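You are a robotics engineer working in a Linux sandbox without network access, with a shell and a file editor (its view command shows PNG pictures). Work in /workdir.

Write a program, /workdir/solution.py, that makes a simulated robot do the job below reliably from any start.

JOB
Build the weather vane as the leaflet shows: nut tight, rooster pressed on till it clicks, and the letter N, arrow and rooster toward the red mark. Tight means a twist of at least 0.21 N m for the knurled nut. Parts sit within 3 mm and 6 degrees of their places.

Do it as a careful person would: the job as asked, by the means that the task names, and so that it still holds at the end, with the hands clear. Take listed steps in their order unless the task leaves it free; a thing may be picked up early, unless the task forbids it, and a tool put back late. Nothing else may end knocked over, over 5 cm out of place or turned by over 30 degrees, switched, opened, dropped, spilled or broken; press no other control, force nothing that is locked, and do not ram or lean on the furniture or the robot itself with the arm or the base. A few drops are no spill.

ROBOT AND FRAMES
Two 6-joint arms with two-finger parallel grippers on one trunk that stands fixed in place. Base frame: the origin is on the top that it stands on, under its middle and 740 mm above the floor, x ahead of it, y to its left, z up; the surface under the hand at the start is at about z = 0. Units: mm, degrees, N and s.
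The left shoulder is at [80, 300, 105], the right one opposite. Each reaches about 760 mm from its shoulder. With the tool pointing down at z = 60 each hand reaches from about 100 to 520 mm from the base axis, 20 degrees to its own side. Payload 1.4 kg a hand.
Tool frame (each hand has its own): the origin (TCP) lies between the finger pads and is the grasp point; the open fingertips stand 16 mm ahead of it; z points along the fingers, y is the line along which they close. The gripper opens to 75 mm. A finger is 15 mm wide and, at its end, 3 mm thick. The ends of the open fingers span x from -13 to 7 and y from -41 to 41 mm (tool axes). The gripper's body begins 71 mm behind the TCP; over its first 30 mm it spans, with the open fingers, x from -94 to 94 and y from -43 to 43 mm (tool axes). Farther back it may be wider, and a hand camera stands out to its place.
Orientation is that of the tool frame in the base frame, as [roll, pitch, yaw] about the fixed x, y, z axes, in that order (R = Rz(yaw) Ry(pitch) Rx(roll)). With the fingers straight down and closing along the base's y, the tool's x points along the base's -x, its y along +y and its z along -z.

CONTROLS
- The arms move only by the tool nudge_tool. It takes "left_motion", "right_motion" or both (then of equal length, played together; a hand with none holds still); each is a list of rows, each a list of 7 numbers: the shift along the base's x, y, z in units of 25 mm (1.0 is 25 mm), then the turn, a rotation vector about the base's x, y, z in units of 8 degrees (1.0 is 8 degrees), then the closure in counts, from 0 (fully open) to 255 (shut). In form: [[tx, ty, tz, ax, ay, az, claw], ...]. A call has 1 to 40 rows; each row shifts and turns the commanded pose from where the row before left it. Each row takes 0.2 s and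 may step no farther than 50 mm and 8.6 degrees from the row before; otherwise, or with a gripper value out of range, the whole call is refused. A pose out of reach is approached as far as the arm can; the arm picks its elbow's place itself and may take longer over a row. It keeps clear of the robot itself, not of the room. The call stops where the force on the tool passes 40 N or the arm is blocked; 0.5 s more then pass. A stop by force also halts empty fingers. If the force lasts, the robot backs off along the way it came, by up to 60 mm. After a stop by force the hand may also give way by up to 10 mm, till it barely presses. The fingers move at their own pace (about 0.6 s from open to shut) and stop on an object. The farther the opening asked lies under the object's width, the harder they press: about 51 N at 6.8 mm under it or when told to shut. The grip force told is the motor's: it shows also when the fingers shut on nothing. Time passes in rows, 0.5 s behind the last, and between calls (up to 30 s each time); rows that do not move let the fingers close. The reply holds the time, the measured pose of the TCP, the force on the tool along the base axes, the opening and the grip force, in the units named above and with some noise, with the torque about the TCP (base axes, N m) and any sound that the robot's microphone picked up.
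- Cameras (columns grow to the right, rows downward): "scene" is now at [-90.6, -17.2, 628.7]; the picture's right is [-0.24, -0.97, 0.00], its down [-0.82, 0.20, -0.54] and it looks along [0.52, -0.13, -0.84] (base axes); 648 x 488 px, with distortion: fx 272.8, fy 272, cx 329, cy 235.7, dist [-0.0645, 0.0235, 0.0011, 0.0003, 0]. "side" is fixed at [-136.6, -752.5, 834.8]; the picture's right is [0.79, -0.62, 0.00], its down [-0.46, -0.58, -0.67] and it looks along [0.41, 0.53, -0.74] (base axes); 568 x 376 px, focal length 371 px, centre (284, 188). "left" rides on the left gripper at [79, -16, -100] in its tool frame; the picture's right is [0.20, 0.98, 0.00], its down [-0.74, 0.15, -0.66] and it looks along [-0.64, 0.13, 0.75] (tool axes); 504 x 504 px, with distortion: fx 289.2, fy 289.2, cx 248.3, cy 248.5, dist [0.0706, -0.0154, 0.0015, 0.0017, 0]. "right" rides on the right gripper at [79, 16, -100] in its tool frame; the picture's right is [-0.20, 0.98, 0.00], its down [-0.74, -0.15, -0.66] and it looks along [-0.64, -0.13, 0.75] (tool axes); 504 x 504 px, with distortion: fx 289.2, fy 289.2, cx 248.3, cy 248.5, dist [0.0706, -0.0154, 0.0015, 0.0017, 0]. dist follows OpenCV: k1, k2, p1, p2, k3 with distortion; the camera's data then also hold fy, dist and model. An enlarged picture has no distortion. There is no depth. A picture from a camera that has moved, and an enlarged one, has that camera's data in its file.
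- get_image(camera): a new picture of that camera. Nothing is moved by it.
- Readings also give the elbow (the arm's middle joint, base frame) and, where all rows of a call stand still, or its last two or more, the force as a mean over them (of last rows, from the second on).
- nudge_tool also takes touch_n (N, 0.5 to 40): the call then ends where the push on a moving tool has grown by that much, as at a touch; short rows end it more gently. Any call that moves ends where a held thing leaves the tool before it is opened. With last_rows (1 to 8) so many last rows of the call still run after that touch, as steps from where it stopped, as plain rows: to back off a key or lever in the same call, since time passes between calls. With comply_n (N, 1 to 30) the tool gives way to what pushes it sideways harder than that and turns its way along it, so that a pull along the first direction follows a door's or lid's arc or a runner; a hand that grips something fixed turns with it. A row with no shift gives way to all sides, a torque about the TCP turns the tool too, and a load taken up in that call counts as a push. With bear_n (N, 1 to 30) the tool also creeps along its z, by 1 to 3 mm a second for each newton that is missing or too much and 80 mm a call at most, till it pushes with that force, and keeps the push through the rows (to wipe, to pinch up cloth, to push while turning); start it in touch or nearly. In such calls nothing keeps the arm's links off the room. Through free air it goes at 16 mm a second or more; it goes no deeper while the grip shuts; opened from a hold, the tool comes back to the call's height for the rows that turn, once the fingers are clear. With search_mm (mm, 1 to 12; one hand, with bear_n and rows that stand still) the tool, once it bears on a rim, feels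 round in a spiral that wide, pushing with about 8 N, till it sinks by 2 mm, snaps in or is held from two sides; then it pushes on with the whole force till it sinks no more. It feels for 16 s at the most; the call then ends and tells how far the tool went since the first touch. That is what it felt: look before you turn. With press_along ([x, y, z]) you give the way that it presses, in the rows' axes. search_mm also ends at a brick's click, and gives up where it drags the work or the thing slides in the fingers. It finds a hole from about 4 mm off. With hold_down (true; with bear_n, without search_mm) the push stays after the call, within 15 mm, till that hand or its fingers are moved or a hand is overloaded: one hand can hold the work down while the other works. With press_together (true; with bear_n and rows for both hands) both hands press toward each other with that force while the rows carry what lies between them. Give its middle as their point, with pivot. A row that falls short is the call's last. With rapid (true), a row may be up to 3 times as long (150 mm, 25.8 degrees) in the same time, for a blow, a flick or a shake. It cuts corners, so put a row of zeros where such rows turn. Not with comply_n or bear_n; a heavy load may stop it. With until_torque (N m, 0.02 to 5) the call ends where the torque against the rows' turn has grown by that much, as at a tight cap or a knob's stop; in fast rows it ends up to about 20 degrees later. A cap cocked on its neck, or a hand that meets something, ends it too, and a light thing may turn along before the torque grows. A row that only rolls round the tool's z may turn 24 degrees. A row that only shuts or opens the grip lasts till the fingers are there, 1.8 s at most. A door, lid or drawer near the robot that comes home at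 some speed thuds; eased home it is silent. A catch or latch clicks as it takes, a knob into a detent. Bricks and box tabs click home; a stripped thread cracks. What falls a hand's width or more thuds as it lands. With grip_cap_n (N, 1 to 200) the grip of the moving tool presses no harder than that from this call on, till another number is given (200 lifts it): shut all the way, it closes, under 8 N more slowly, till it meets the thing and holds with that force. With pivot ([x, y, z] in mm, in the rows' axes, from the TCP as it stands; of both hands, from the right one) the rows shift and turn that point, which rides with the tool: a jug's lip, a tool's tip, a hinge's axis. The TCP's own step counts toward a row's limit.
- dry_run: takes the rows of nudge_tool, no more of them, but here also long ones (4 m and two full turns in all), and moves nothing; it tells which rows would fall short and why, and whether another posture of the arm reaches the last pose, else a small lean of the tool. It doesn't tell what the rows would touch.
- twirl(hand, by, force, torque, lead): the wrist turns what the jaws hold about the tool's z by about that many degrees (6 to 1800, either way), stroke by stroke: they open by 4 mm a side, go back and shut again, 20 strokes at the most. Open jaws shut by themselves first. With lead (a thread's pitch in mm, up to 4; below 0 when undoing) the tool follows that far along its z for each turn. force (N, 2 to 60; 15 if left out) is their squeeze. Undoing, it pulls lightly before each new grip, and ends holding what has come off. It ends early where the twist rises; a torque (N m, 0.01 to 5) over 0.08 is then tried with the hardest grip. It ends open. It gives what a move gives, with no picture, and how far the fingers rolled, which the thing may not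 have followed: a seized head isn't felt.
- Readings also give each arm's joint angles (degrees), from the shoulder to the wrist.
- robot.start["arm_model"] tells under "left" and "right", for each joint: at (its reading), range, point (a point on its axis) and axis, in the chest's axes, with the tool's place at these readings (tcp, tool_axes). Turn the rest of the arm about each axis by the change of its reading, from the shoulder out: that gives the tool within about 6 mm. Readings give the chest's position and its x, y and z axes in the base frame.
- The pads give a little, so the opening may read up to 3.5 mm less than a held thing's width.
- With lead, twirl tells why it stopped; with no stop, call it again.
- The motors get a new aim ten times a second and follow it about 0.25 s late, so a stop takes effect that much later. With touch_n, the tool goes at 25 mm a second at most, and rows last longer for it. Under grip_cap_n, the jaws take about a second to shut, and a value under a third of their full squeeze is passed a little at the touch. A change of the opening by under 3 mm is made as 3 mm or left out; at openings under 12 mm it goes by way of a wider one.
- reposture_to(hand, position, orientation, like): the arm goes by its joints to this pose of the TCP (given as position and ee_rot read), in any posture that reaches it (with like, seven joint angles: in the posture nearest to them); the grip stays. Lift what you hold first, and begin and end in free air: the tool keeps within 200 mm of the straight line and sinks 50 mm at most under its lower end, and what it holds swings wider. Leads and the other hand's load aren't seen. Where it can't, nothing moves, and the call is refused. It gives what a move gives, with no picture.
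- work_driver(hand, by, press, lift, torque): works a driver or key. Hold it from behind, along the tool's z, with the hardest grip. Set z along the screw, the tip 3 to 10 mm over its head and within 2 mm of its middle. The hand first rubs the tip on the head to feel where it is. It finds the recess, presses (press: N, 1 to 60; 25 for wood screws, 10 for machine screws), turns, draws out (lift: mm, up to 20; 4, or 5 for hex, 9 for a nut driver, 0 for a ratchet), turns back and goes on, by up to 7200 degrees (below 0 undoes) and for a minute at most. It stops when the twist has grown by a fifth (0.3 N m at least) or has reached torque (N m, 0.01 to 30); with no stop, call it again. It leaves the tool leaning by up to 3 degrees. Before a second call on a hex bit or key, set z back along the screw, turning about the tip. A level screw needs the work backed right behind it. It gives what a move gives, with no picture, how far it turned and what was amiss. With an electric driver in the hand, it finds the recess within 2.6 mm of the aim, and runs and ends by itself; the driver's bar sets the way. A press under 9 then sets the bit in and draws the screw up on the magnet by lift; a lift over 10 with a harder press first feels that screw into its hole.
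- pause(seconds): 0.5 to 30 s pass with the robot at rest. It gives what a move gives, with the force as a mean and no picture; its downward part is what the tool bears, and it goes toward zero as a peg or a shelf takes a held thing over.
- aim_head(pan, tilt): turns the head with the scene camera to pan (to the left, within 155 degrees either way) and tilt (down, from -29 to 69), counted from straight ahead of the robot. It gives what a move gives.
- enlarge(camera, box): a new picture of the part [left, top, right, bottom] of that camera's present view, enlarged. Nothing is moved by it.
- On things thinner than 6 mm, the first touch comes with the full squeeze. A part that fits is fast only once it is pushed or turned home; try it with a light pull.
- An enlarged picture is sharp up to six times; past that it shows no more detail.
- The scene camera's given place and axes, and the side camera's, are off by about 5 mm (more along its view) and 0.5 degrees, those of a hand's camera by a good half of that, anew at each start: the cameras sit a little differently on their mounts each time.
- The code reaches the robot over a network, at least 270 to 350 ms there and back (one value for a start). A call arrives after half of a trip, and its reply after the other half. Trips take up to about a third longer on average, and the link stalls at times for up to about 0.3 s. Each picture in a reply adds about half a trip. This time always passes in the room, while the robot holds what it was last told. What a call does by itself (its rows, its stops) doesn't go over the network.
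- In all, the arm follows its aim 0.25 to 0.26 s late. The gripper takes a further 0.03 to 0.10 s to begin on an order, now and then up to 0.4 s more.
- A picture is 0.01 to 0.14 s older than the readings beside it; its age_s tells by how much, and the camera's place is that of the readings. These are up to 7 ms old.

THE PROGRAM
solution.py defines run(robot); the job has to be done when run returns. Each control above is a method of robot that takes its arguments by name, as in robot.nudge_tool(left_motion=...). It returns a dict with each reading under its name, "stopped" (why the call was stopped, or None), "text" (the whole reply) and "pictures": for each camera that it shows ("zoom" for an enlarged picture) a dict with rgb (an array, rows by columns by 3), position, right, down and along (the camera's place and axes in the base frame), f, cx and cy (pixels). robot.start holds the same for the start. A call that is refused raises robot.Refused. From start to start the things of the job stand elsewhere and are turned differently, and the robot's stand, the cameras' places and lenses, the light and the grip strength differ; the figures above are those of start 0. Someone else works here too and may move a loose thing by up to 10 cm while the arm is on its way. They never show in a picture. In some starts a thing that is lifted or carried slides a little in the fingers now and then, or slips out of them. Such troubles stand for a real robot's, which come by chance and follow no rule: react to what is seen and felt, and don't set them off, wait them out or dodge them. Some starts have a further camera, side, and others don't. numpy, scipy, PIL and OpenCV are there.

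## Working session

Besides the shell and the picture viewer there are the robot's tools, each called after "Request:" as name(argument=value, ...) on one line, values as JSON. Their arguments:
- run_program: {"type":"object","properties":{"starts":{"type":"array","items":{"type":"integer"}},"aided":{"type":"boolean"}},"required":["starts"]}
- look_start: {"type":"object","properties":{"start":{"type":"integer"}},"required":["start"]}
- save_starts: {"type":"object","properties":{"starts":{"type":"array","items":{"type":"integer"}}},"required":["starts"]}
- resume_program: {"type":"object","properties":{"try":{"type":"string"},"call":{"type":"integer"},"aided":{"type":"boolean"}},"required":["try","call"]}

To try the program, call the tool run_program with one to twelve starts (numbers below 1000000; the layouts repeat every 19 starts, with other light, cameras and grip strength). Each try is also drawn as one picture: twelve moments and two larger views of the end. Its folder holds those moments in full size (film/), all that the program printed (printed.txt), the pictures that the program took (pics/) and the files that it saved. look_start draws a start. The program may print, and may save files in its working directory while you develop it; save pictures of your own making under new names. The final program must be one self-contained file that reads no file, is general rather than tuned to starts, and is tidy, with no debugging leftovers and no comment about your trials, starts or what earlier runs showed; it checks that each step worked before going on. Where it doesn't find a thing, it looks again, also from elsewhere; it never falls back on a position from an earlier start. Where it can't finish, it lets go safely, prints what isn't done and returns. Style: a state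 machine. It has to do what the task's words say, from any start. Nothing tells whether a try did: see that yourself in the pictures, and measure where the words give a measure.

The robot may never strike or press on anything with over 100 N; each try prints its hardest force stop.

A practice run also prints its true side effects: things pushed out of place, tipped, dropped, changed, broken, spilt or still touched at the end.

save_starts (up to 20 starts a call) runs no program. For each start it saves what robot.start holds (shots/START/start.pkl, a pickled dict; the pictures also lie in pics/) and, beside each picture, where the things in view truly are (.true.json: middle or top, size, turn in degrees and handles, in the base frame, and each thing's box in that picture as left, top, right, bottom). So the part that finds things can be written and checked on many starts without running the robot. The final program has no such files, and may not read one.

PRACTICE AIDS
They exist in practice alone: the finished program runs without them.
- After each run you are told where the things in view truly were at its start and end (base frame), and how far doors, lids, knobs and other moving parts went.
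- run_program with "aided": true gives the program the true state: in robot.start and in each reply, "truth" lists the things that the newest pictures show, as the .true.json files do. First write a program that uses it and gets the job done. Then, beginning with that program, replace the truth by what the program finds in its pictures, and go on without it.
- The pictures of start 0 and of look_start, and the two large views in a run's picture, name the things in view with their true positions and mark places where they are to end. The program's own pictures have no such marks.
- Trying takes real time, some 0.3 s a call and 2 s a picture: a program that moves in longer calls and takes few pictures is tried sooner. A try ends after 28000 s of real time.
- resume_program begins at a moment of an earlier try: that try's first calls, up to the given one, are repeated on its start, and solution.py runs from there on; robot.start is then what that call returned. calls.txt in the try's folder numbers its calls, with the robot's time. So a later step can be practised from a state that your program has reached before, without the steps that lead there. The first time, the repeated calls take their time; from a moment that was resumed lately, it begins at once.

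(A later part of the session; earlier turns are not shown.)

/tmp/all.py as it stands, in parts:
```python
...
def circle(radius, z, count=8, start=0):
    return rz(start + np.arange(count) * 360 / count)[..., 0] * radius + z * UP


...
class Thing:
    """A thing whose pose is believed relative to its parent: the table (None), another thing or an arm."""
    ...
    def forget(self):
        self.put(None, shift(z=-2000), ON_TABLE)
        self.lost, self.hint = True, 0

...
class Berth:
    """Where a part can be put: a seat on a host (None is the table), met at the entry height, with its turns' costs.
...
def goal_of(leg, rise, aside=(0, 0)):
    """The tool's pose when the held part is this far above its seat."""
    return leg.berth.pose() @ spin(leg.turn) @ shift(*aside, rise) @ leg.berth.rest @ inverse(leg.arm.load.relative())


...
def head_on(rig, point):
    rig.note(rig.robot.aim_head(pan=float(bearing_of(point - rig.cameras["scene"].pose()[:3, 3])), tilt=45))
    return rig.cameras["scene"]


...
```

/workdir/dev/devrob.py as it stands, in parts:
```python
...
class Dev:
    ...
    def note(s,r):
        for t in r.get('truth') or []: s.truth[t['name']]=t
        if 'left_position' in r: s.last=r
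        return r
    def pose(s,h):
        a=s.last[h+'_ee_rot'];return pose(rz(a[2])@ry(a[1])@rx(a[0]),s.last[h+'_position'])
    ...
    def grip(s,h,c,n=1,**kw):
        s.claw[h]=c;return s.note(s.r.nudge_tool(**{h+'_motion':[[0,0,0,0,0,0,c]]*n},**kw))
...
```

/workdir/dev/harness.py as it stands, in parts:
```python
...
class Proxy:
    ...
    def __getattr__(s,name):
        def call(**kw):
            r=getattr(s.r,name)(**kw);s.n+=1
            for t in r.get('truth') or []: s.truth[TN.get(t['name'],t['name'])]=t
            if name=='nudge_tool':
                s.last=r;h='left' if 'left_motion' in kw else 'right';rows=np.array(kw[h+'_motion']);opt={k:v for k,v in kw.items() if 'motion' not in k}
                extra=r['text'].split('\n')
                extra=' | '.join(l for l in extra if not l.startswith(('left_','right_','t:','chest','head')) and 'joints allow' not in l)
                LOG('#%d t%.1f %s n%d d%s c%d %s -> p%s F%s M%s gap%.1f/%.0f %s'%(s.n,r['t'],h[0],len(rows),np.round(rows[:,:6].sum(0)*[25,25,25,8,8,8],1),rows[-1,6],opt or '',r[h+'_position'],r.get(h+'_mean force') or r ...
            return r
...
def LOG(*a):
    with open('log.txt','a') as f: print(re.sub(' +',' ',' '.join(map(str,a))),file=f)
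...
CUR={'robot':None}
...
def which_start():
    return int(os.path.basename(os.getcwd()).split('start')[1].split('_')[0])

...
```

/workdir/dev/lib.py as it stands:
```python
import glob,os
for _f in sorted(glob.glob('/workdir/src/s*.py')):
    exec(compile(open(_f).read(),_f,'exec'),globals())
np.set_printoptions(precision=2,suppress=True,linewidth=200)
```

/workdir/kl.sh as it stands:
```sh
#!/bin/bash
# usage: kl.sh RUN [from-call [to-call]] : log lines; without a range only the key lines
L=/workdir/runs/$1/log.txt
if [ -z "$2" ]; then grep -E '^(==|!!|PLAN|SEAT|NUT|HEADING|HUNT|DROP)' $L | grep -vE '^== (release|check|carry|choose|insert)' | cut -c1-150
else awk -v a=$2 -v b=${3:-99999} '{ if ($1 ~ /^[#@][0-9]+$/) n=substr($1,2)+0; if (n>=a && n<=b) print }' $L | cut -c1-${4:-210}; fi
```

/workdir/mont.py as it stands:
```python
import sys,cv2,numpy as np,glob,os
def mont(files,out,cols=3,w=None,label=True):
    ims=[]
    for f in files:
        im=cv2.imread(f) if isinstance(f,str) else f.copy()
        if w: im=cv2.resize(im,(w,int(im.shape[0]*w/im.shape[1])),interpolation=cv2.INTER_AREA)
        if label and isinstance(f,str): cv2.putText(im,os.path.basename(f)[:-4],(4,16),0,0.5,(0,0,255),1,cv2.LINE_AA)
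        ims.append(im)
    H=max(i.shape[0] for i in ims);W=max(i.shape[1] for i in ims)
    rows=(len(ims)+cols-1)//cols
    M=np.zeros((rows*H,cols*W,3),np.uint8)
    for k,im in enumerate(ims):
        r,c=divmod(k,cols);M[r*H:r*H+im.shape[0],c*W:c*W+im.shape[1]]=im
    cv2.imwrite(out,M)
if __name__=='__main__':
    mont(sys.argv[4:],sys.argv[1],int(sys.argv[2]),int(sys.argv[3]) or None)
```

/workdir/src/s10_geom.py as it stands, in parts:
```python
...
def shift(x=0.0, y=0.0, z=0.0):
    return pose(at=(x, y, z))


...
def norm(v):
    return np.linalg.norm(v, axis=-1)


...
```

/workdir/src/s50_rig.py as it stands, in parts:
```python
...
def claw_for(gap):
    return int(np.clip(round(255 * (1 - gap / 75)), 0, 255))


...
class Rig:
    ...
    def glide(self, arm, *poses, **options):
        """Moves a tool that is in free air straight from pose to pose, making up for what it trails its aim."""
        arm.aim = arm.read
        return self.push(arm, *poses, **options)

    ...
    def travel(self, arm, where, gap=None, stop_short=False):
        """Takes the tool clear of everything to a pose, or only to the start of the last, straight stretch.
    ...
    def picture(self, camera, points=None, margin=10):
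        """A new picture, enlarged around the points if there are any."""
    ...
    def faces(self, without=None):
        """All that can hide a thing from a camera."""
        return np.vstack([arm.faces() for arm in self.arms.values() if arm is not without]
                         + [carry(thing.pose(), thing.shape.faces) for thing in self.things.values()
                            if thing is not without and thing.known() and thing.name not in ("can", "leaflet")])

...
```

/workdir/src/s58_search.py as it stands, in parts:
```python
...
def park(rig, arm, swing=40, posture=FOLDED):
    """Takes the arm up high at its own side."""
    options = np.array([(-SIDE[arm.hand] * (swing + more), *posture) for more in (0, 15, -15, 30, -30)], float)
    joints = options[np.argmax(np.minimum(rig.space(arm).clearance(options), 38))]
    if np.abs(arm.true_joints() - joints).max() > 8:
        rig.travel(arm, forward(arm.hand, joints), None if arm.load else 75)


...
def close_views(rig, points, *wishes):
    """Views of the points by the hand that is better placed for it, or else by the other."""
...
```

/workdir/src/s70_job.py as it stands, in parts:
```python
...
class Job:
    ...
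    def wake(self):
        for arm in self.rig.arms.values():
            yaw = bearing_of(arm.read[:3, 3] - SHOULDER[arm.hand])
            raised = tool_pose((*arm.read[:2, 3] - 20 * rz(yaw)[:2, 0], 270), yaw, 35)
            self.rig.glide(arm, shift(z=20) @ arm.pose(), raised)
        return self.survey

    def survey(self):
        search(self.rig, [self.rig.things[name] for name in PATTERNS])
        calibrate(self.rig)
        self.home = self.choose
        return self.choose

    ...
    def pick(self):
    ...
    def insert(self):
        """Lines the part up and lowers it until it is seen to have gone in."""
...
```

View /workdir/runs/032_start45/film.png

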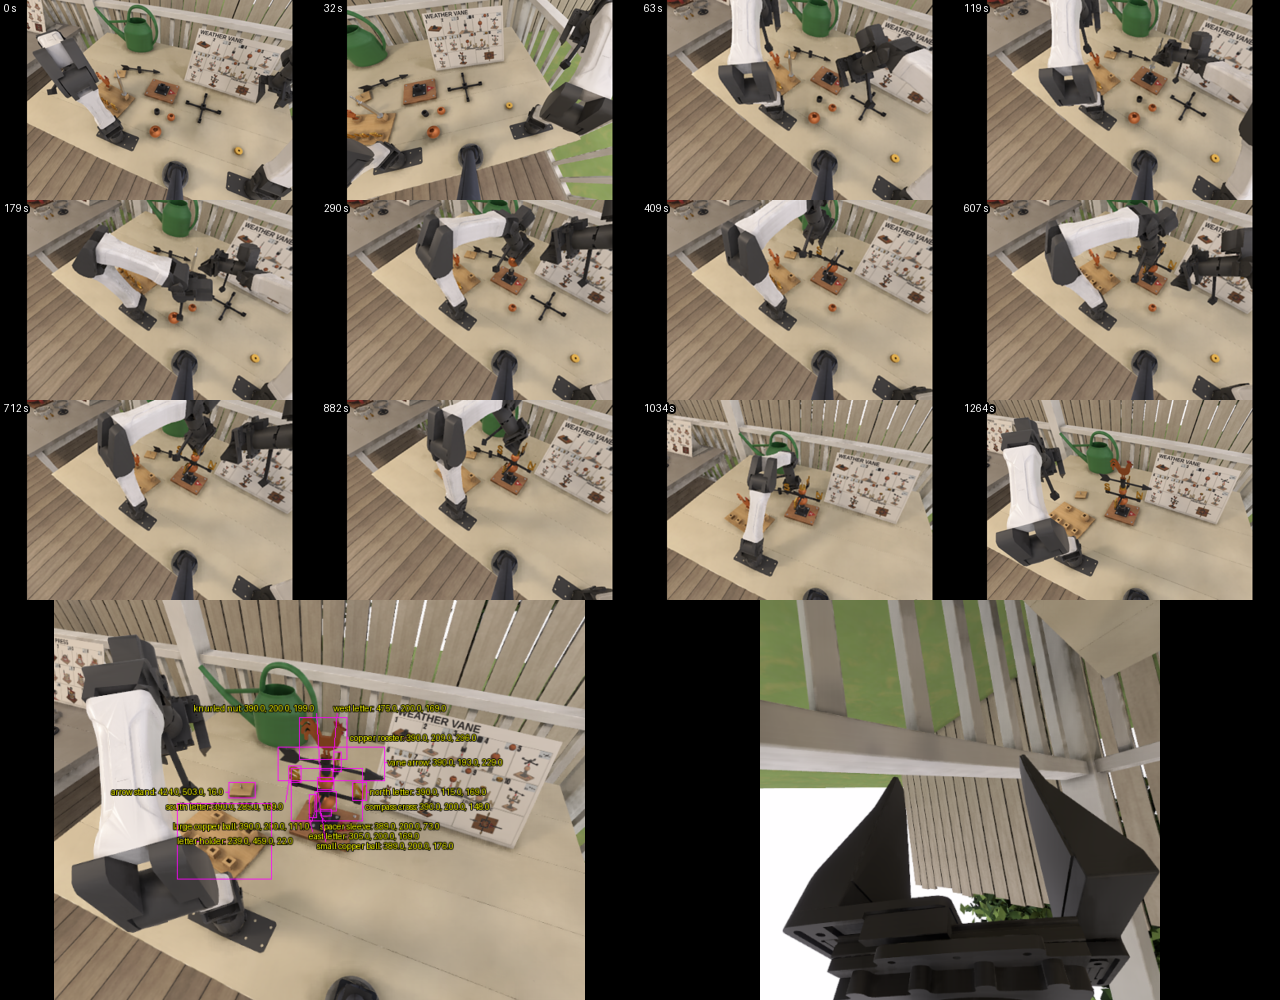

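```bash
cd /workdir; for r in 45 38 40; do echo "--- $r"; ./kl.sh 032_start$r | grep -E '^(!!|HEADING|SEAT --|NUT pull|HUNT|SEAT (arrow|rooster|E|nut))'; done; echo; ./kl.sh 032_start39
```

```text
--- 45
SEAT E [ 0.04 0.45 -0.04 -0.24 -0.32 -0.29] mast 0.1 cross -0.6
SEAT E [-0.03 -0.06 -0.27 -0.36 0.95 -0.08] mast -3.9 cross -0.8
SEAT nut [-0.13 -0.48 0.61 0.03 0.15 -0. ] mast -1.6 cross -0.1
NUT pull 0.485 [ -0.03 -0.12 135.06] Mz 0.17
HEADING cross -3.8 call 492
HEADING cross -3.7 call 499
HEADING cross 0.0 call 506
SEAT -- mast -1.4 cross 0.0 base [393.3 199.4 0.3] -90.1
SEAT arrow [-0.29 -0.27 -0. 0.04 0.05 0.31] mast -1.4 cross 0.0
SEAT arrow [ 0.12 0.04 -0.59 0.02 -0.06 0.03] mast -1.7 cross 0.3 arrow -1.7
HEADING arrow -1.7 call 552
HEADING arrow -1.7 call 552
HEADING arrow -68.3 call 561
HEADING arrow -92.8 call 570
SEAT rooster [-0.17 -0. -0.17 0.51 -0.3 -0.55] mast -2.1 cross -0.2 arrow -92.5
HEADING arrow -92.5 call 606
HEADING arrow -35.1 call 614
HEADING arrow 0.2 call 621
SEAT -- mast -1.8 cross 0.1 arrow 0.2 base [393. 199.4 0.3] -90.1
HEADING arrow 0.5 call 625
SEAT -- mast -1.9 cross 0.0 arrow 0.5 base [393.1 199.5 0.3] -90.0
--- 38
!! TROUBLE pick N call 319 Trouble('the N slipped out of the fingers')
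SEAT E [-0.21 0.17 0.01 -0.19 0.04 -0.88] mast -0.7 cross -1.7
SEAT nut [-0.04 -0. 0.29 0.24 -0.44 0. ] mast -0.1 cross -1.6
NUT pull 0.4 [ 0.03 -0.25 135.41] Mz 0.24
HEADING cross -5.9 call 634
HEADING cross -2.0 call 641
HEADING cross -0.1 call 649
SEAT -- mast 1.3 cross -0.1 base [344.3 -99.3 0.2] -89.9
SEAT arrow [ -0.15 -0.27 -1.08 0.08 -0.11 105.18] mast 1.1 cross -0.3 arrow 106.3
HEADING arrow 106.3 call 693
HEADING arrow 106.3 call 693
HEADING arrow 48.0 call 702
HEADING arrow -43.3 call 711
SEAT rooster [ 0.54 -0.34 -0.23 0.55 -0.09 -0.7 ] mast 0.9 cross -0.5 arrow -42.7
HEADING arrow -42.7 call 745
HEADING arrow 1.9 call 753
HEADING arrow 1.5 call 760
SEAT -- mast 0.9 cross -0.5 arrow 1.5 base [344.2 -98.9 0.2] -89.8
HEADING arrow 1.5 call 764
SEAT -- mast 0.9 cross -0.5 arrow 1.5 base [344.3 -98.9 0.1] -89.8
--- 40
SEAT E [-0.08 -0.09 -1.01 0.08 0.24 0.48] mast 3.3 cross 0.2
!! TROUBLE pick small ball call 443 Trouble('the small ball is not where it was')
HUNT lay right call 447 [624. -95. 6.] 0.77 [609. -75. 15.] up [-0.2 0.98 0.08] yaw 44
HUNT lay right call 450 [620. -87. 16.] 0.96 [620. -88. 2.] up [0.01 0. 1. ] yaw 1
HUNT sure True [621. -87.6 0.2] up [-0. 0. 1.] low 0.2
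SEAT nut [-0.01 -0.04 0.37 0.1 0.06 -0. ] mast 0.5 cross 0.0
NUT pull 0.44 [ 0.02 -0.38 135.67] Mz 0.27
HEADING cross -3.6 call 634
HEADING cross -0.9 call 643
HEADING cross 0.2 call 651
SEAT -- mast 0.8 cross 0.2 base [390.1 -4.3 0.1] -91.3
SEAT arrow [ -0.13 -0.21 -0.8 -0.01 -0.5 -45.12] mast 0.8 cross 0.3 arrow -44.3
HEADING arrow -44.3 call 678
HEADING arrow -44.3 call 678
HEADING arrow -119.7 call 689
SEAT rooster [-0.44 -0.07 -0.22 -0.33 -0.38 -1.02] mast 0.1 cross -0.4 arrow -119.4
HEADING arrow -119.4 call 722
HEADING arrow -47.8 call 731
HEADING arrow -4.2 call 740
HEADING arrow -0.1 call 748
SEAT -- mast 0.3 cross 0.3 arrow -0.1 base [390.2 -4.2 0.2] -91.3
HEADING arrow -0.1 call 752
SEAT -- mast 0.3 cross 0.3 arrow -0.1 base [390.4 -4.1 0.2] -91.3

== wake mast call 0 t0 real0
== survey mast call 2 t6 real3
== pick mast call 44 t73 real63
PLAN mast right tilt 64 w 12 cost 0.4 turn 90 skew 0 -> base final [ 343. -152. 56.]
PLAN mast right tilt 64 w 12 cost 0.1 turn 90 skew None -> base final [ 342. -152. 55.]
SEAT mast [-0.3 0.29 -0.23 -0.02 0.79 3.18] mast 3.2
== pick sleeve call 76 t129 real119
PLAN sleeve right tilt 46 w 28 cost 3.7 turn 120 skew 0 -> mast final [ 343. -153. 60.]
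PLAN sleeve right tilt 46 w 28 cost 3.3 turn 120 skew None -> mast final [ 343. -152. 60.]
SEAT sleeve [-0.29 0.05 0.14 0.05 -0.33 -0.01] mast -0.2
== pick large ball call 101 t196 real187
PLAN large ball right tilt 46 w 56 cost 2.2 turn 120 skew 0 -> mast final [ 343. -152. 85.]
PLAN large ball right tilt 47 w 56 cost 2.0 turn 120 skew None -> mast final [ 343. -152. 85.]
SEAT large ball [-0.32 -0.17 -0.68 0.34 -1.02 0. ] mast 0.9
== pick cross call 126 t244 real232
PLAN cross right tilt 42 w 24.8 cost 0.4 turn 90 skew 0 -> mast final [ 345. -153. 136.]
PLAN cross right tilt 42 w 24.8 cost 0.3 turn 90 skew None -> mast final [ 345. -153. 136.]
!! TROUBLE carry cross call 138 Trouble('the cross slipped out of the fingers')
== recover cross call 138 t267 real250
== find cross call 140 t269 real251
HUNT lay right call 142 [ 373. -355. 6.] 0.85 [ 364. -354. -0.] up [ 0. -0. 1.] yaw -168
HUNT lay right call 144 [ 364. -354. 7.] 0.81 [ 364. -353. -2.] up [ 0. -0.01 1. ] yaw -78
HUNT sure True [ 363.9 -353.9 -0.3] up [-0. -0. 1.] low -0.4
== pick cross call 150 t287 real266
PLAN cross right tilt 38 w 24.8 cost 2.4 turn 90 skew 0 -> mast final [ 344. -153. 136.]
PLAN cross right tilt 38 w 24.8 cost 0.3 turn 90 skew None -> mast final [ 344. -153. 136.]
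SEAT cross [-0.19 0.06 -0.34 -0.14 1. 1.22] mast -0.9 cross 0.3
== pick S call 174 t329 real305
PLAN S left tilt 36 w 6 cost 0.7 turn 0 skew 0 -> cross final [343. -66. 154.]
PLAN S left tilt 36 w 6 cost 0.2 turn 0 skew None -> cross final [343. -66. 154.]
SEAT S [ 0.3 -0.15 -0.14 -0.35 -0.84 -0.1 ] mast 0.6 cross 0.3
== pick N call 200 t373 real351
PLAN N right tilt 36 w 30 cost 1.6 turn 0 skew 0 -> cross final [ 343. -236. 157.]
PLAN N right tilt 37 w 30 cost 0.0 turn 0 skew None -> cross final [ 343. -236. 157.]
SEAT N [-0.14 0.16 -0.06 -0.11 -0.14 -0.48] mast -1.0 cross 0.3
== pick W call 231 t425 real399
PLAN W right tilt 32 w 6 cost 0.1 turn 180 skew 0 -> cross final [ 429. -153. 153.]
PLAN W right tilt 32 w 6 cost 0.1 turn 180 skew None -> cross final [ 429. -153. 153.]
SEAT W [ 0.06 0.23 -0.24 -0.31 -0.28 -0.39] mast -0.6 cross 1.6
== pick E call 271 t485 real461
PLAN E right tilt 32 w 28.0 cost 2.1 turn 0 skew 0 -> cross final [ 258. -154. 155.]
PLAN E right tilt 32 w 28.0 cost 1.5 turn 0 skew None -> cross final [ 258. -154. 155.]
SEAT E [ 0.11 -0.3 -0.24 0.1 -0.15 -0.77] mast 2.0 cross 1.8
== pick small ball call 317 t551 real527
PLAN small ball right tilt 34 w 40 cost 0.6 turn 120 skew 0 -> mast final [ 345. -155. 160.]
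PLAN small ball right tilt 34 w 40 cost 0.0 turn 120 skew None -> mast final [ 345. -155. 160.]
!! TROUBLE carry small ball call 329 Trouble('the small ball slipped out of the fingers')
== recover small ball call 329 t578 real545
== find small ball call 331 t580 real546
HUNT lay right call 333 [ 254. -168. 6.] 0.87 [ 253. -167. 2.] up [ 0. -0. 1.] yaw 0
HUNT lay right call 335 [ 253. -166. 17.] 0.74 [ 269. -174. 11.] up [0.03 0.96 0.27] yaw -110
HUNT sure True [ 268.5 -173.2 14.6] up [0.03 0.96 0.27] low -1.0
== pick small ball call 341 t596 real558
!! TROUBLE pick small ball call 341 Trouble('no hand can bring the small ball to its place')
== recover small ball call 341 t596 real601
== find small ball call 343 t628 real613
HUNT lay right call 345 [ 256. -162. 6.] 0.84 [ 270. -170. 13.] up [0.06 0.96 0.27] yaw -103
HUNT lay right call 347 [ 255. -167. 17.] 0.82 [ 269. -172. 13.] up [0.1 0.96 0.27] yaw -108
HUNT sure True [ 268.8 -172.5 14.8] up [0.08 0.96 0.27] low -0.8
== pick small ball call 353 t643 real625
PLAN small ball right tilt 54 w 40 cost 1.6 turn 105 skew 0 -> mast final [ 345. -154. 161.]
!! TROUBLE pick small ball call 362 Trouble('something is in the way of the right hand')
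== recover small ball call 362 t660 real635
== pick small ball call 364 t662 real636
PLAN small ball right tilt 54 w 40 cost 3.7 turn 105 skew 0 -> mast final [ 345. -154. 161.]
!! TROUBLE pick small ball call 373 Trouble('something is in the way of the right hand')
== recover small ball call 373 t682 real651
== pick small ball call 375 t684 real652
PLAN small ball right tilt 54 w 40 cost 5.7 turn 105 skew 0 -> mast final [ 345. -154. 161.]
!! TROUBLE pick small ball call 384 Trouble('something is in the way of the right hand')
```

```bash
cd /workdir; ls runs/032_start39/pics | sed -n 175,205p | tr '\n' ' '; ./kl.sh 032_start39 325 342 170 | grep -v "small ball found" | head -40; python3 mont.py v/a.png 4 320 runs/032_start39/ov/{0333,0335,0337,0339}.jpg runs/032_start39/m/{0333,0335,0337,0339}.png
```

```text
228_zoom.json 228_zoom.png 229_zoom.json 229_zoom.png 234_zoom.json 234_zoom.png 238_zoom.json 238_zoom.png 240_zoom.json 240_zoom.png 245_zoom.json 245_zoom.png 249_zoom.json 249_zoom.png 250_zoom.json 250_zoom.png 255_zoom.json 255_zoom.png 256_zoom.json 256_zoom.png 259_zoom.json 259_zoom.png 260_zoom.json 260_zoom.png 262_zoom.json 262_zoom.png 263_zoom.json 263_zoom.png 267_zoom.json 267_zoom.png 272_zoom.json #325 t570.0 r n1 d[0. 0. 0. 0. 0. 0.] c255 {'grip_cap_n': 200} -> p[168.4, -178.4, 21.8] F[-0.37, -0.37, 0.39] M[0.0, -0.02, -0.01] gap38.0/53 
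#326 t572.2 r n7 d[ 0.1 0.3 16.7 -0. -0.4 0.3] c255 -> p[167.6, -178.0, 38.2] F[0.9, -0.1, -0.8] M[0.04, 0.04, 0.0] gap38.0/53 
== carry small ball call 326 t572 real539
LOAD True [ 0.34 0.01 0.37 0.07 -0.27 0.01]
PLAN small ball right tilt 34 w 40 cost 0.0 turn 120 skew None -> mast final [ 345. -155. 160.]
#328 t575.6 r n6 d[-42.3 9.2 64.1 -0.2 0.5 -0.2] c255 -> p[126.5, -168.7, 102.8] F[1.1, -1.4, -1.9] M[0.01, 0.0, -0.03] gap38.0/53 
#329 t577.7 r n19 d[216.8 12.2 164.6 8.2 -8.9 46.4] c255 -> p[151.9, -110.1, 198.5] F[-0.9, -0.6, -2.6] M[0.02, -0.02, -0.02] gap0.0/41 heard: thud | stopped in row 6 (ri
!! TROUBLE carry small ball call 329 Trouble('the small ball slipped out of the fingers')
== recover small ball call 329 t578 real545
#330 t578.7 r n1 d[0. 0. 0. 0. 0. 0.] c255 -> p[152.1, -110.4, 198.4] F[-0.37, 0.38, 0.4] M[-0.01, 0.01, -0.05] gap0.0/40 
#331 t579.8 l n1 d[-0.4 -0.7 1.4 0.3 0. 0.3] c0 -> p[242.8, 453.4, 287.6] F[-0.4, -0.2, -1.6] M[-0.03, -0.02, -0.02] gap75.0/0 
== choose small ball call 331 t580 real546
== find small ball call 331 t580 real546
HUNT lay right call 333 [ 254. -168. 6.] 0.87 [ 253. -167. 2.] up [ 0. -0. 1.] yaw 0
#334 t584.4 r n9 d[ 47.9 -82. -46.1 -19.2 6.2 37.3] c0 -> p[200.6, -192.3, 152.6] F[-1.7, -0.1, -0.6] M[-0.01, -0.04, -0.01] gap74.8/0 
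HUNT lay right call 335 [ 253. -166. 17.] 0.74 [ 269. -174. 11.] up [0.03 0.96 0.27] yaw -110
#336 t587.4 r n4 d[-17.9 -10.4 20.6 0.7 -0.6 -0.5] c0 -> p[182.7, -203.1, 172.4] F[0.5, 0.0, -1.2] M[0.02, -0.03, 0.02] gap74.8/0 
#338 t591.0 r n11 d[ -9.4 70.4 -74.2 -3.4 -25.8 -53.7] c0 -> p[171.8, -132.1, 98.2] F[0.5, -0.1, -0.5] M[-0.03, 0.04, 0.01] gap74.8/0 
#340 t595.8 r n15 d[ 19.2 -82.5 75.1 2.4 26.7 62.9] c0 -> p[191.7, -214.7, 173.6] F[-1.1, 0.5, -1.3] M[0.07, -0.02, -0.05] gap74.8/0 
HUNT sure True [ 268.5 -173.2 14.6] up [0.03 0.96 0.27] low -1.0
== choose small ball call 341 t596 real558
== pick small ball call 341 t596 real558
!! TROUBLE pick small ball call 341 Trouble('no hand can bring the small ball to its place')
== recover small ball call 341 t596 real601
#342 t627.3 r n1 d[ 1.3 -1.2 0.3 -0. -0.1 -0.4] c0 -> p[192.5, -216.0, 174.0] F[-0.3, -0.2, 0.2] M[0.04, 0.05, 0.05] gap74.8/0 
```

View /workdir/v/a.png

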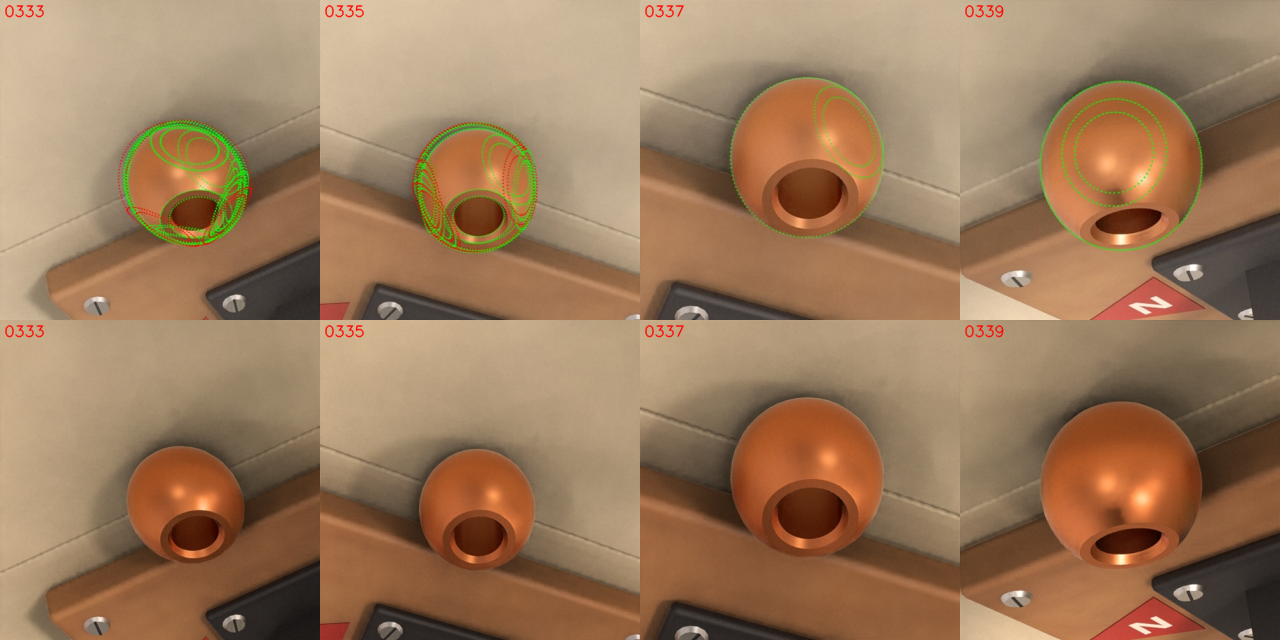

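```bash
cd /workdir && ./kl.sh 032_start39 131 139 260 | grep '^#'; ./kl.sh 032_start38 312 326 260 | grep -E '^(#|==|!!)'; ./kl.sh 032_start39 355 362 230 | grep '^#'; for f in runs/0*/log.txt; do grep -H "slipped" $f | cut -c1-140; done
```

```text
#131 t257.1 r n7 d[ 34.8 8.9 -41.6 0.1 0.1 -0.2] c89 -> p[367.2, -350.4, 46.9] F[-0.9, -0.4, 0.7] M[-0.04, 0.02, 0.0] gap48.5/0 
#133 t259.3 r n4 d[ 14.5 3.6 -18.5 0.2 0.2 -0.3] c89 -> p[380.8, -347.5, 27.9] F[-1.1, -0.4, -0.4] M[0.01, 0.0, 0.01] gap48.5/0 
#134 t260.4 r n1 d[ 1.9 0.7 -0.4 0. -0.3 0. ] c89 -> p[383.5, -347.1, 27.9] F[1.9, -0.3, 0.0] M[0.0, 0.08, 0.01] gap48.5/0 
#135 t261.6 r n1 d[0. 0. 0. 0. 0. 0.] c255 {'grip_cap_n': 200} -> p[383.5, -347.3, 27.9] F[-0.78, 0.34, -0.09] M[0.01, -0.05, 0.02] gap24.1/53 
#136 t263.8 r n7 d[ 2.2 -0.6 17.4 0.1 -0.6 -0.4] c255 -> p[383.0, -346.8, 42.3] F[0.2, -0.5, -2.2] M[0.02, -0.03, 0.02] gap24.1/53 
#138 t267.3 r n6 d[-50.6 -11.3 57.9 -0.1 -0.1 -0. ] c255 -> p[340.4, -357.8, 95.8] F[0.9, 0.6, -1.1] M[0.0, -0.03, 0.0] gap0.0/41 stopped in row 5 (right hand): the held thing left the tool; the commanded pose is now the measured one
#139 t268.4 r n1 d[0. 0. 0. 0. 0. 0.] c255 -> p[340.4, -357.8, 95.6] F[-0.04, 0.61, 0.04] M[0.02, -0.02, 0.02] gap0.0/40 
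#312 t498.6 l n4 d[-0.2 13.6 24.5 -0. -0. 0. ] c191 -> p[344.2, 18.6, 232.2] F[-2.7, 0.7, -2.0] M[-0.01, 0.0, 0.03] gap18.6/0 
#313 t501.3 l n9 d[-101.6 215.4 -125.6 10.4 -1.3 -5.6] c153 -> p[242.9, 233.3, 105.5] F[1.5, -0.3, 1.3] M[0.0, 0.0, 0.0] gap29.4/0 
#315 t504.1 l n5 d[ -0.8 -8.1 -29.4 0.6 0. -0.5] c153 -> p[241.3, 226.0, 77.2] F[0.2, 0.3, 1.0] M[-0.05, 0.02, 0.02] gap29.4/0 
#317 t506.9 l n5 d[ -0.5 -8.8 -23.6 0.5 0.1 -0.2] c153 -> p[240.6, 217.8, 53.4] F[0.0, 0.7, 0.8] M[-0.04, 0.02, -0.01] gap29.4/0 
#318 t508.1 l n1 d[0. 0. 0. 0. 0. 0.] c255 {'grip_cap_n': 200} -> p[240.8, 218.0, 52.9] F[-0.55, 0.98, 0.65] M[-0.04, 0.03, -0.02] gap5.1/51 
#319 t510.6 l n8 d[-0.3 0.3 29.6 0.2 0.2 -0.1] c255 -> p[240.9, 218.2, 82.0] F[0.5, -0.6, -1.5] M[-0.05, -0.02, -0.01] gap0.0/40 stopped in row 8 (left hand): the held thing left the tool; the commanded pose is now the measured one
!! TROUBLE pick N call 319 Trouble('the N slipped out of the fingers')
== recover N call 319 t511 real493
#320 t511.7 r n1 d[-1.9 -1.4 1.2 -0. -0.3 -0.4] c0 -> p[242.0, -453.8, 287.0] F[-0.8, 1.0, -1.9] M[-0.03, -0.04, -0.05] gap74.9/0 
#321 t512.9 l n1 d[-0.2 -0.5 -0.1 0. 0.1 -0.1] c255 -> p[240.7, 217.7, 81.9] F[0.9, 0.2, 0.9] M[0.0, -0.02, 0.0] gap0.0/39 
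== choose N call 321 t513 real494
== find N call 321 t513 real495
#324 t517.3 l n4 d[ 1.5 10.5 33.3 -0.1 -0.1 0. ] c255 -> p[242.0, 228.9, 115.3] F[-0.1, -0.7, -1.6] M[-0.01, 0.01, 0.01] gap0.0/39 
#325 t522.4 l n21 d[ 6.6 225.2 171.7 -5.3 -30.4 134.8] c0 -> p[248.9, 453.5, 286.1] F[-0.9, -0.1, -2.4] M[0.0, -0.04, 0.02] gap74.6/0 
#326 t529.1 r n25 d[ -53. 590.8 -160.2 -7.9 4.9 91.3] c0 -> p[188.7, 138.2, 127.4] F[-0.3, -1.1, -0.6] M[0.02, 0.03, -0.01] gap74.9/0 
#356 t653.4 r n13 d[ 47.6 3.2 -115.5 0.3 -0.6 0.4] c37 -> p[239.1, -164.8, 45.6] F[-0.8, 0.8, 1.7] M[-0.03, 0.02, -0.01] gap63.8/0 
#358 t655.9 r n5 d[ 9.4 1. -24. 0.1 0.5 0.3] c37 -> p[249.0, -164.3, 22.4] F[-5.4, 0.2, 8.8] M[-0.28, 0.26, -0.15] gap63.6/0 
#359 t656.9 r n1 d[ 2.4 1.1 -0.2 0.3 0.1 0. ] c37 -> p[249.4, -164.8, 21.8] F[-13.0, -2.3, 13.5] M[0.38, -0.37, 0.29] gap63.4/0 
#360 t657.9 r n1 d[ 2. 1.6 0.4 0.7 -0.6 -0.4] c37 -> p[249.3, -164.9, 21.2] F[-13.7, -3.5, 14.8] M[0.44, -0.3, 0.33] gap63.4/0 
#361 t659.0 r n1 d[ 2.1 1.7 1. 0.5 -0.7 -0.2] c37 -> p[249.6, -164.8, 21.6] F[-16.0, -2.7, 14.0] M[0.45, -0.35, 0.33] gap63.2/0 
#362 t660.0 r n1 d[ 1.8 1.6 0.6 0.4 -0.6 -0.2] c37 -> p[249.5, -164.7, 21.7] F[-13.5, -1.8, 16.8] M[0.3, -0.15, 0.3] gap63.2/0 
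runs/025_start5/log.txt:!! TROUBLE carry arrow call 120 Trouble('the arrow slipped out of the fingers')
runs/028_start41/log.txt:!! TROUBLE carry sleeve call 98 Trouble('the sleeve slipped out of the fingers')
runs/032_start38/log.txt:!! TROUBLE pick N call 319 Trouble('the N slipped out of the fingers')
runs/032_start39/log.txt:!! TROUBLE carry cross call 138 Trouble('the cross slipped out of the fingers')
runs/032_start39/log.txt:!! TROUBLE carry small ball call 329 Trouble('the small ball slipped out of the fingers')
```

```bash
cd /workdir && grep -n "TN\b\|def truth0" -A3 dev/devrob.py | head -30; cat > dev/drops.py <<'EOF'
"""Practice only: opens the fingers somewhere on a carry, and records pictures of where the part lands."""
from harness import *
import lib
class Dropped(Exception): pass
class Dropper(Proxy):
    left=None
    def nudge_tool(s,**kw):
        call=Proxy.__getattr__(s,'nudge_tool')
        h='left' if 'left_motion' in kw else 'right';rows=kw[h+'_motion'];arm=s.rig.arms[h] if s.left is not None else None
        if arm is None or not arm.load: return call(**kw)
        along=np.cumsum(norm(np.array(rows)[:,:3]*25))
        if along[-1]<s.left: s.left-=along[-1];return call(**kw)
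        k=int(np.argmax(along>=s.left));s.left=None
        rows=[list(r) for r in rows[:k+2]]
        for r in rows[k:]: r[6]=claw_for(arm.gap+14)
        rows+=[[0,0,0,0,0,0,rows[-1][6]]]*2
        call(**{h+'_motion':rows});LOG('DROP',arm.load.name,'call',s.n,s.last[h+'_position'])
        r=call(**{h+'_motion':[[0,0,0,0,0,0,255]]});r['stopped']='the held thing left the tool'
        return r
def start_dropper(robot,n=0):
    p=CUR['robot']=Dropper(robot,n);return p
def sight(rig,cam,pts,margin):
    v=rig.picture(cam,pts,margin)
    return dict(cam=cam.name,rgb=v.rgb,valid=v.valid,focal=v.focal,centre=v.centre,pose=cam.pose(),arms=np.vstack([a.faces() for a in rig.arms.values()]).astype(np.float32))
def collect(robot,names,mast_first=True):
    rng=np.random.default_rng(which_start());p=start_dropper(robot);job=lib.Job(p);rig=p.rig=job.rig
    job.todo=[PARTS['mast']] if mast_first else []
    if mast_first: job.run(job.wake)
    else: job.wake();job.survey()
    def place(n): return rig.things['base'].pose() if n=='base' else place(PARTS[n].host)@PARTS[n].seat
    for name in names:
        part,th=PARTS[name],rig.things[name];job.todo=[part];job.shunned=[];job.tries=0
        job.goal=lambda:Berth(None,place(name),part.entry,dict.fromkeys(ANY_TURN if name in('arrow','rooster') else part.same,0))
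        try:
            s=p.left=float(rng.uniform(15,300))
            try:
                job.pick();arm=job.leg.arm;rig.travel(arm,goal_of(job.leg,job.leg.berth.entry+HOVER))
                p.left=0;rig.glide(arm,shift(z=2)@arm.pose())
            except Trouble as e:
                if 'slipped' not in str(e): raise
            p.left=None;arm=job.leg.arm;at=th.pose();th.forget();arm.load=None;arm.aim=arm.read
            rig.note(p.pause(seconds=4))
            wide=[sight(rig,rig.cameras[arm.hand],None,0)];p.truth.pop(name,None)
            for a in rig.arms.values(): park(rig,a)
            for pan in (-15,-60,35):
                rig.note(p.aim_head(pan=pan,tilt=58));wide.append(sight(rig,rig.cameras['scene'],None,0))
            t=p.truth.get(name);close=[]
            if t:
                c=np.array(t['centre'],float);rig.things['zz'+name]=o=Thing(rig.belief,'stand');del rig.things['zz'+name]
                pts=c+np.r_[rng.normal(size=2)*6,0]+circle(part.size+35,0)
                for cam in close_views(rig,pts,(0,0,190+part.size),(-55,20,170+part.size),(55,20,170+part.size)): close.append(sight(rig,cam,pts,0))
                close.append(sight(rig,head_on(rig,c),pts,0));t=p.truth.get(name)
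            r,rig.robot=rig.robot,None
            pickle.dump(dict(name=name,s=s,at=at,truth=t,wide=wide,close=close,rig=rig,start=which_start(),call=p.n,all=dict(p.truth)),open('drop_%s.pkl'%name.replace(' ',''),'wb'));rig.robot=r
            print(name,'s%.0f'%s,at[:3,3].round(),t and (t['centre'],t['tilt']),len(close),end='; ')
        except (Trouble,robot.Refused) as e:
            print(name,'FAIL',str(e)[:60],end='; ');p.left=None
            for a in rig.arms.values():
                if a.load: a.load.forget();a.load=None;rig.grip(a,75)
EOF
sed -i "s/rig.things\['zz'+name\]=o=Thing(rig.belief,'stand');del rig.things\['zz'+name\]/pass/" dev/drops.py
cat > solution.py <<'EOF'
import sys;sys.path.insert(0,'/workdir/dev')
from drops import *
def run(robot):
    s=which_start()
    if s%2: collect(robot,['mast','S','N','W','E','rooster','arrow','sleeve','nut'],False)
    else: collect(robot,['S','N','W','E','rooster','large ball','small ball','sleeve','nut','cross'])
EOF
python3 -c "
import sys;sys.path.insert(0,'/workdir/dev')
from drops import *"; grep -n "truth" dev/harness.py | head
```

```text
82:TN={'vane mast':'mast','spacer sleeve':'sleeve','large copper ball':'large ball','compass cross':'cross','north letter':'N','east letter':'E','south letter':'S','west letter':'W','small copper ball':'small ball','vane arrow':'arrow','knurled nut':'nut','copper rooster':'rooster','arrow stand':'stand','letter holder':'holder','weather vane leaflet':'leaflet','porch watering can':'can'}
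83:def truth0(s):
84-    import glob
85-    T={}
86-    for f in glob.glob(f'/workdir/shots/{s%19}/pics/*.true.json'):
--
89:            if t['name'] in TN: T[TN[t['name']]]=t
90-    return T
5:    def __init__(s,robot,n=0): s.r=robot;s.n=n;s.start=robot.start;s.Refused=robot.Refused;s.last=None;s.verbose=False;s.truth={}
9:            for t in r.get('truth') or []: s.truth[TN.get(t['name'],t['name'])]=t
```

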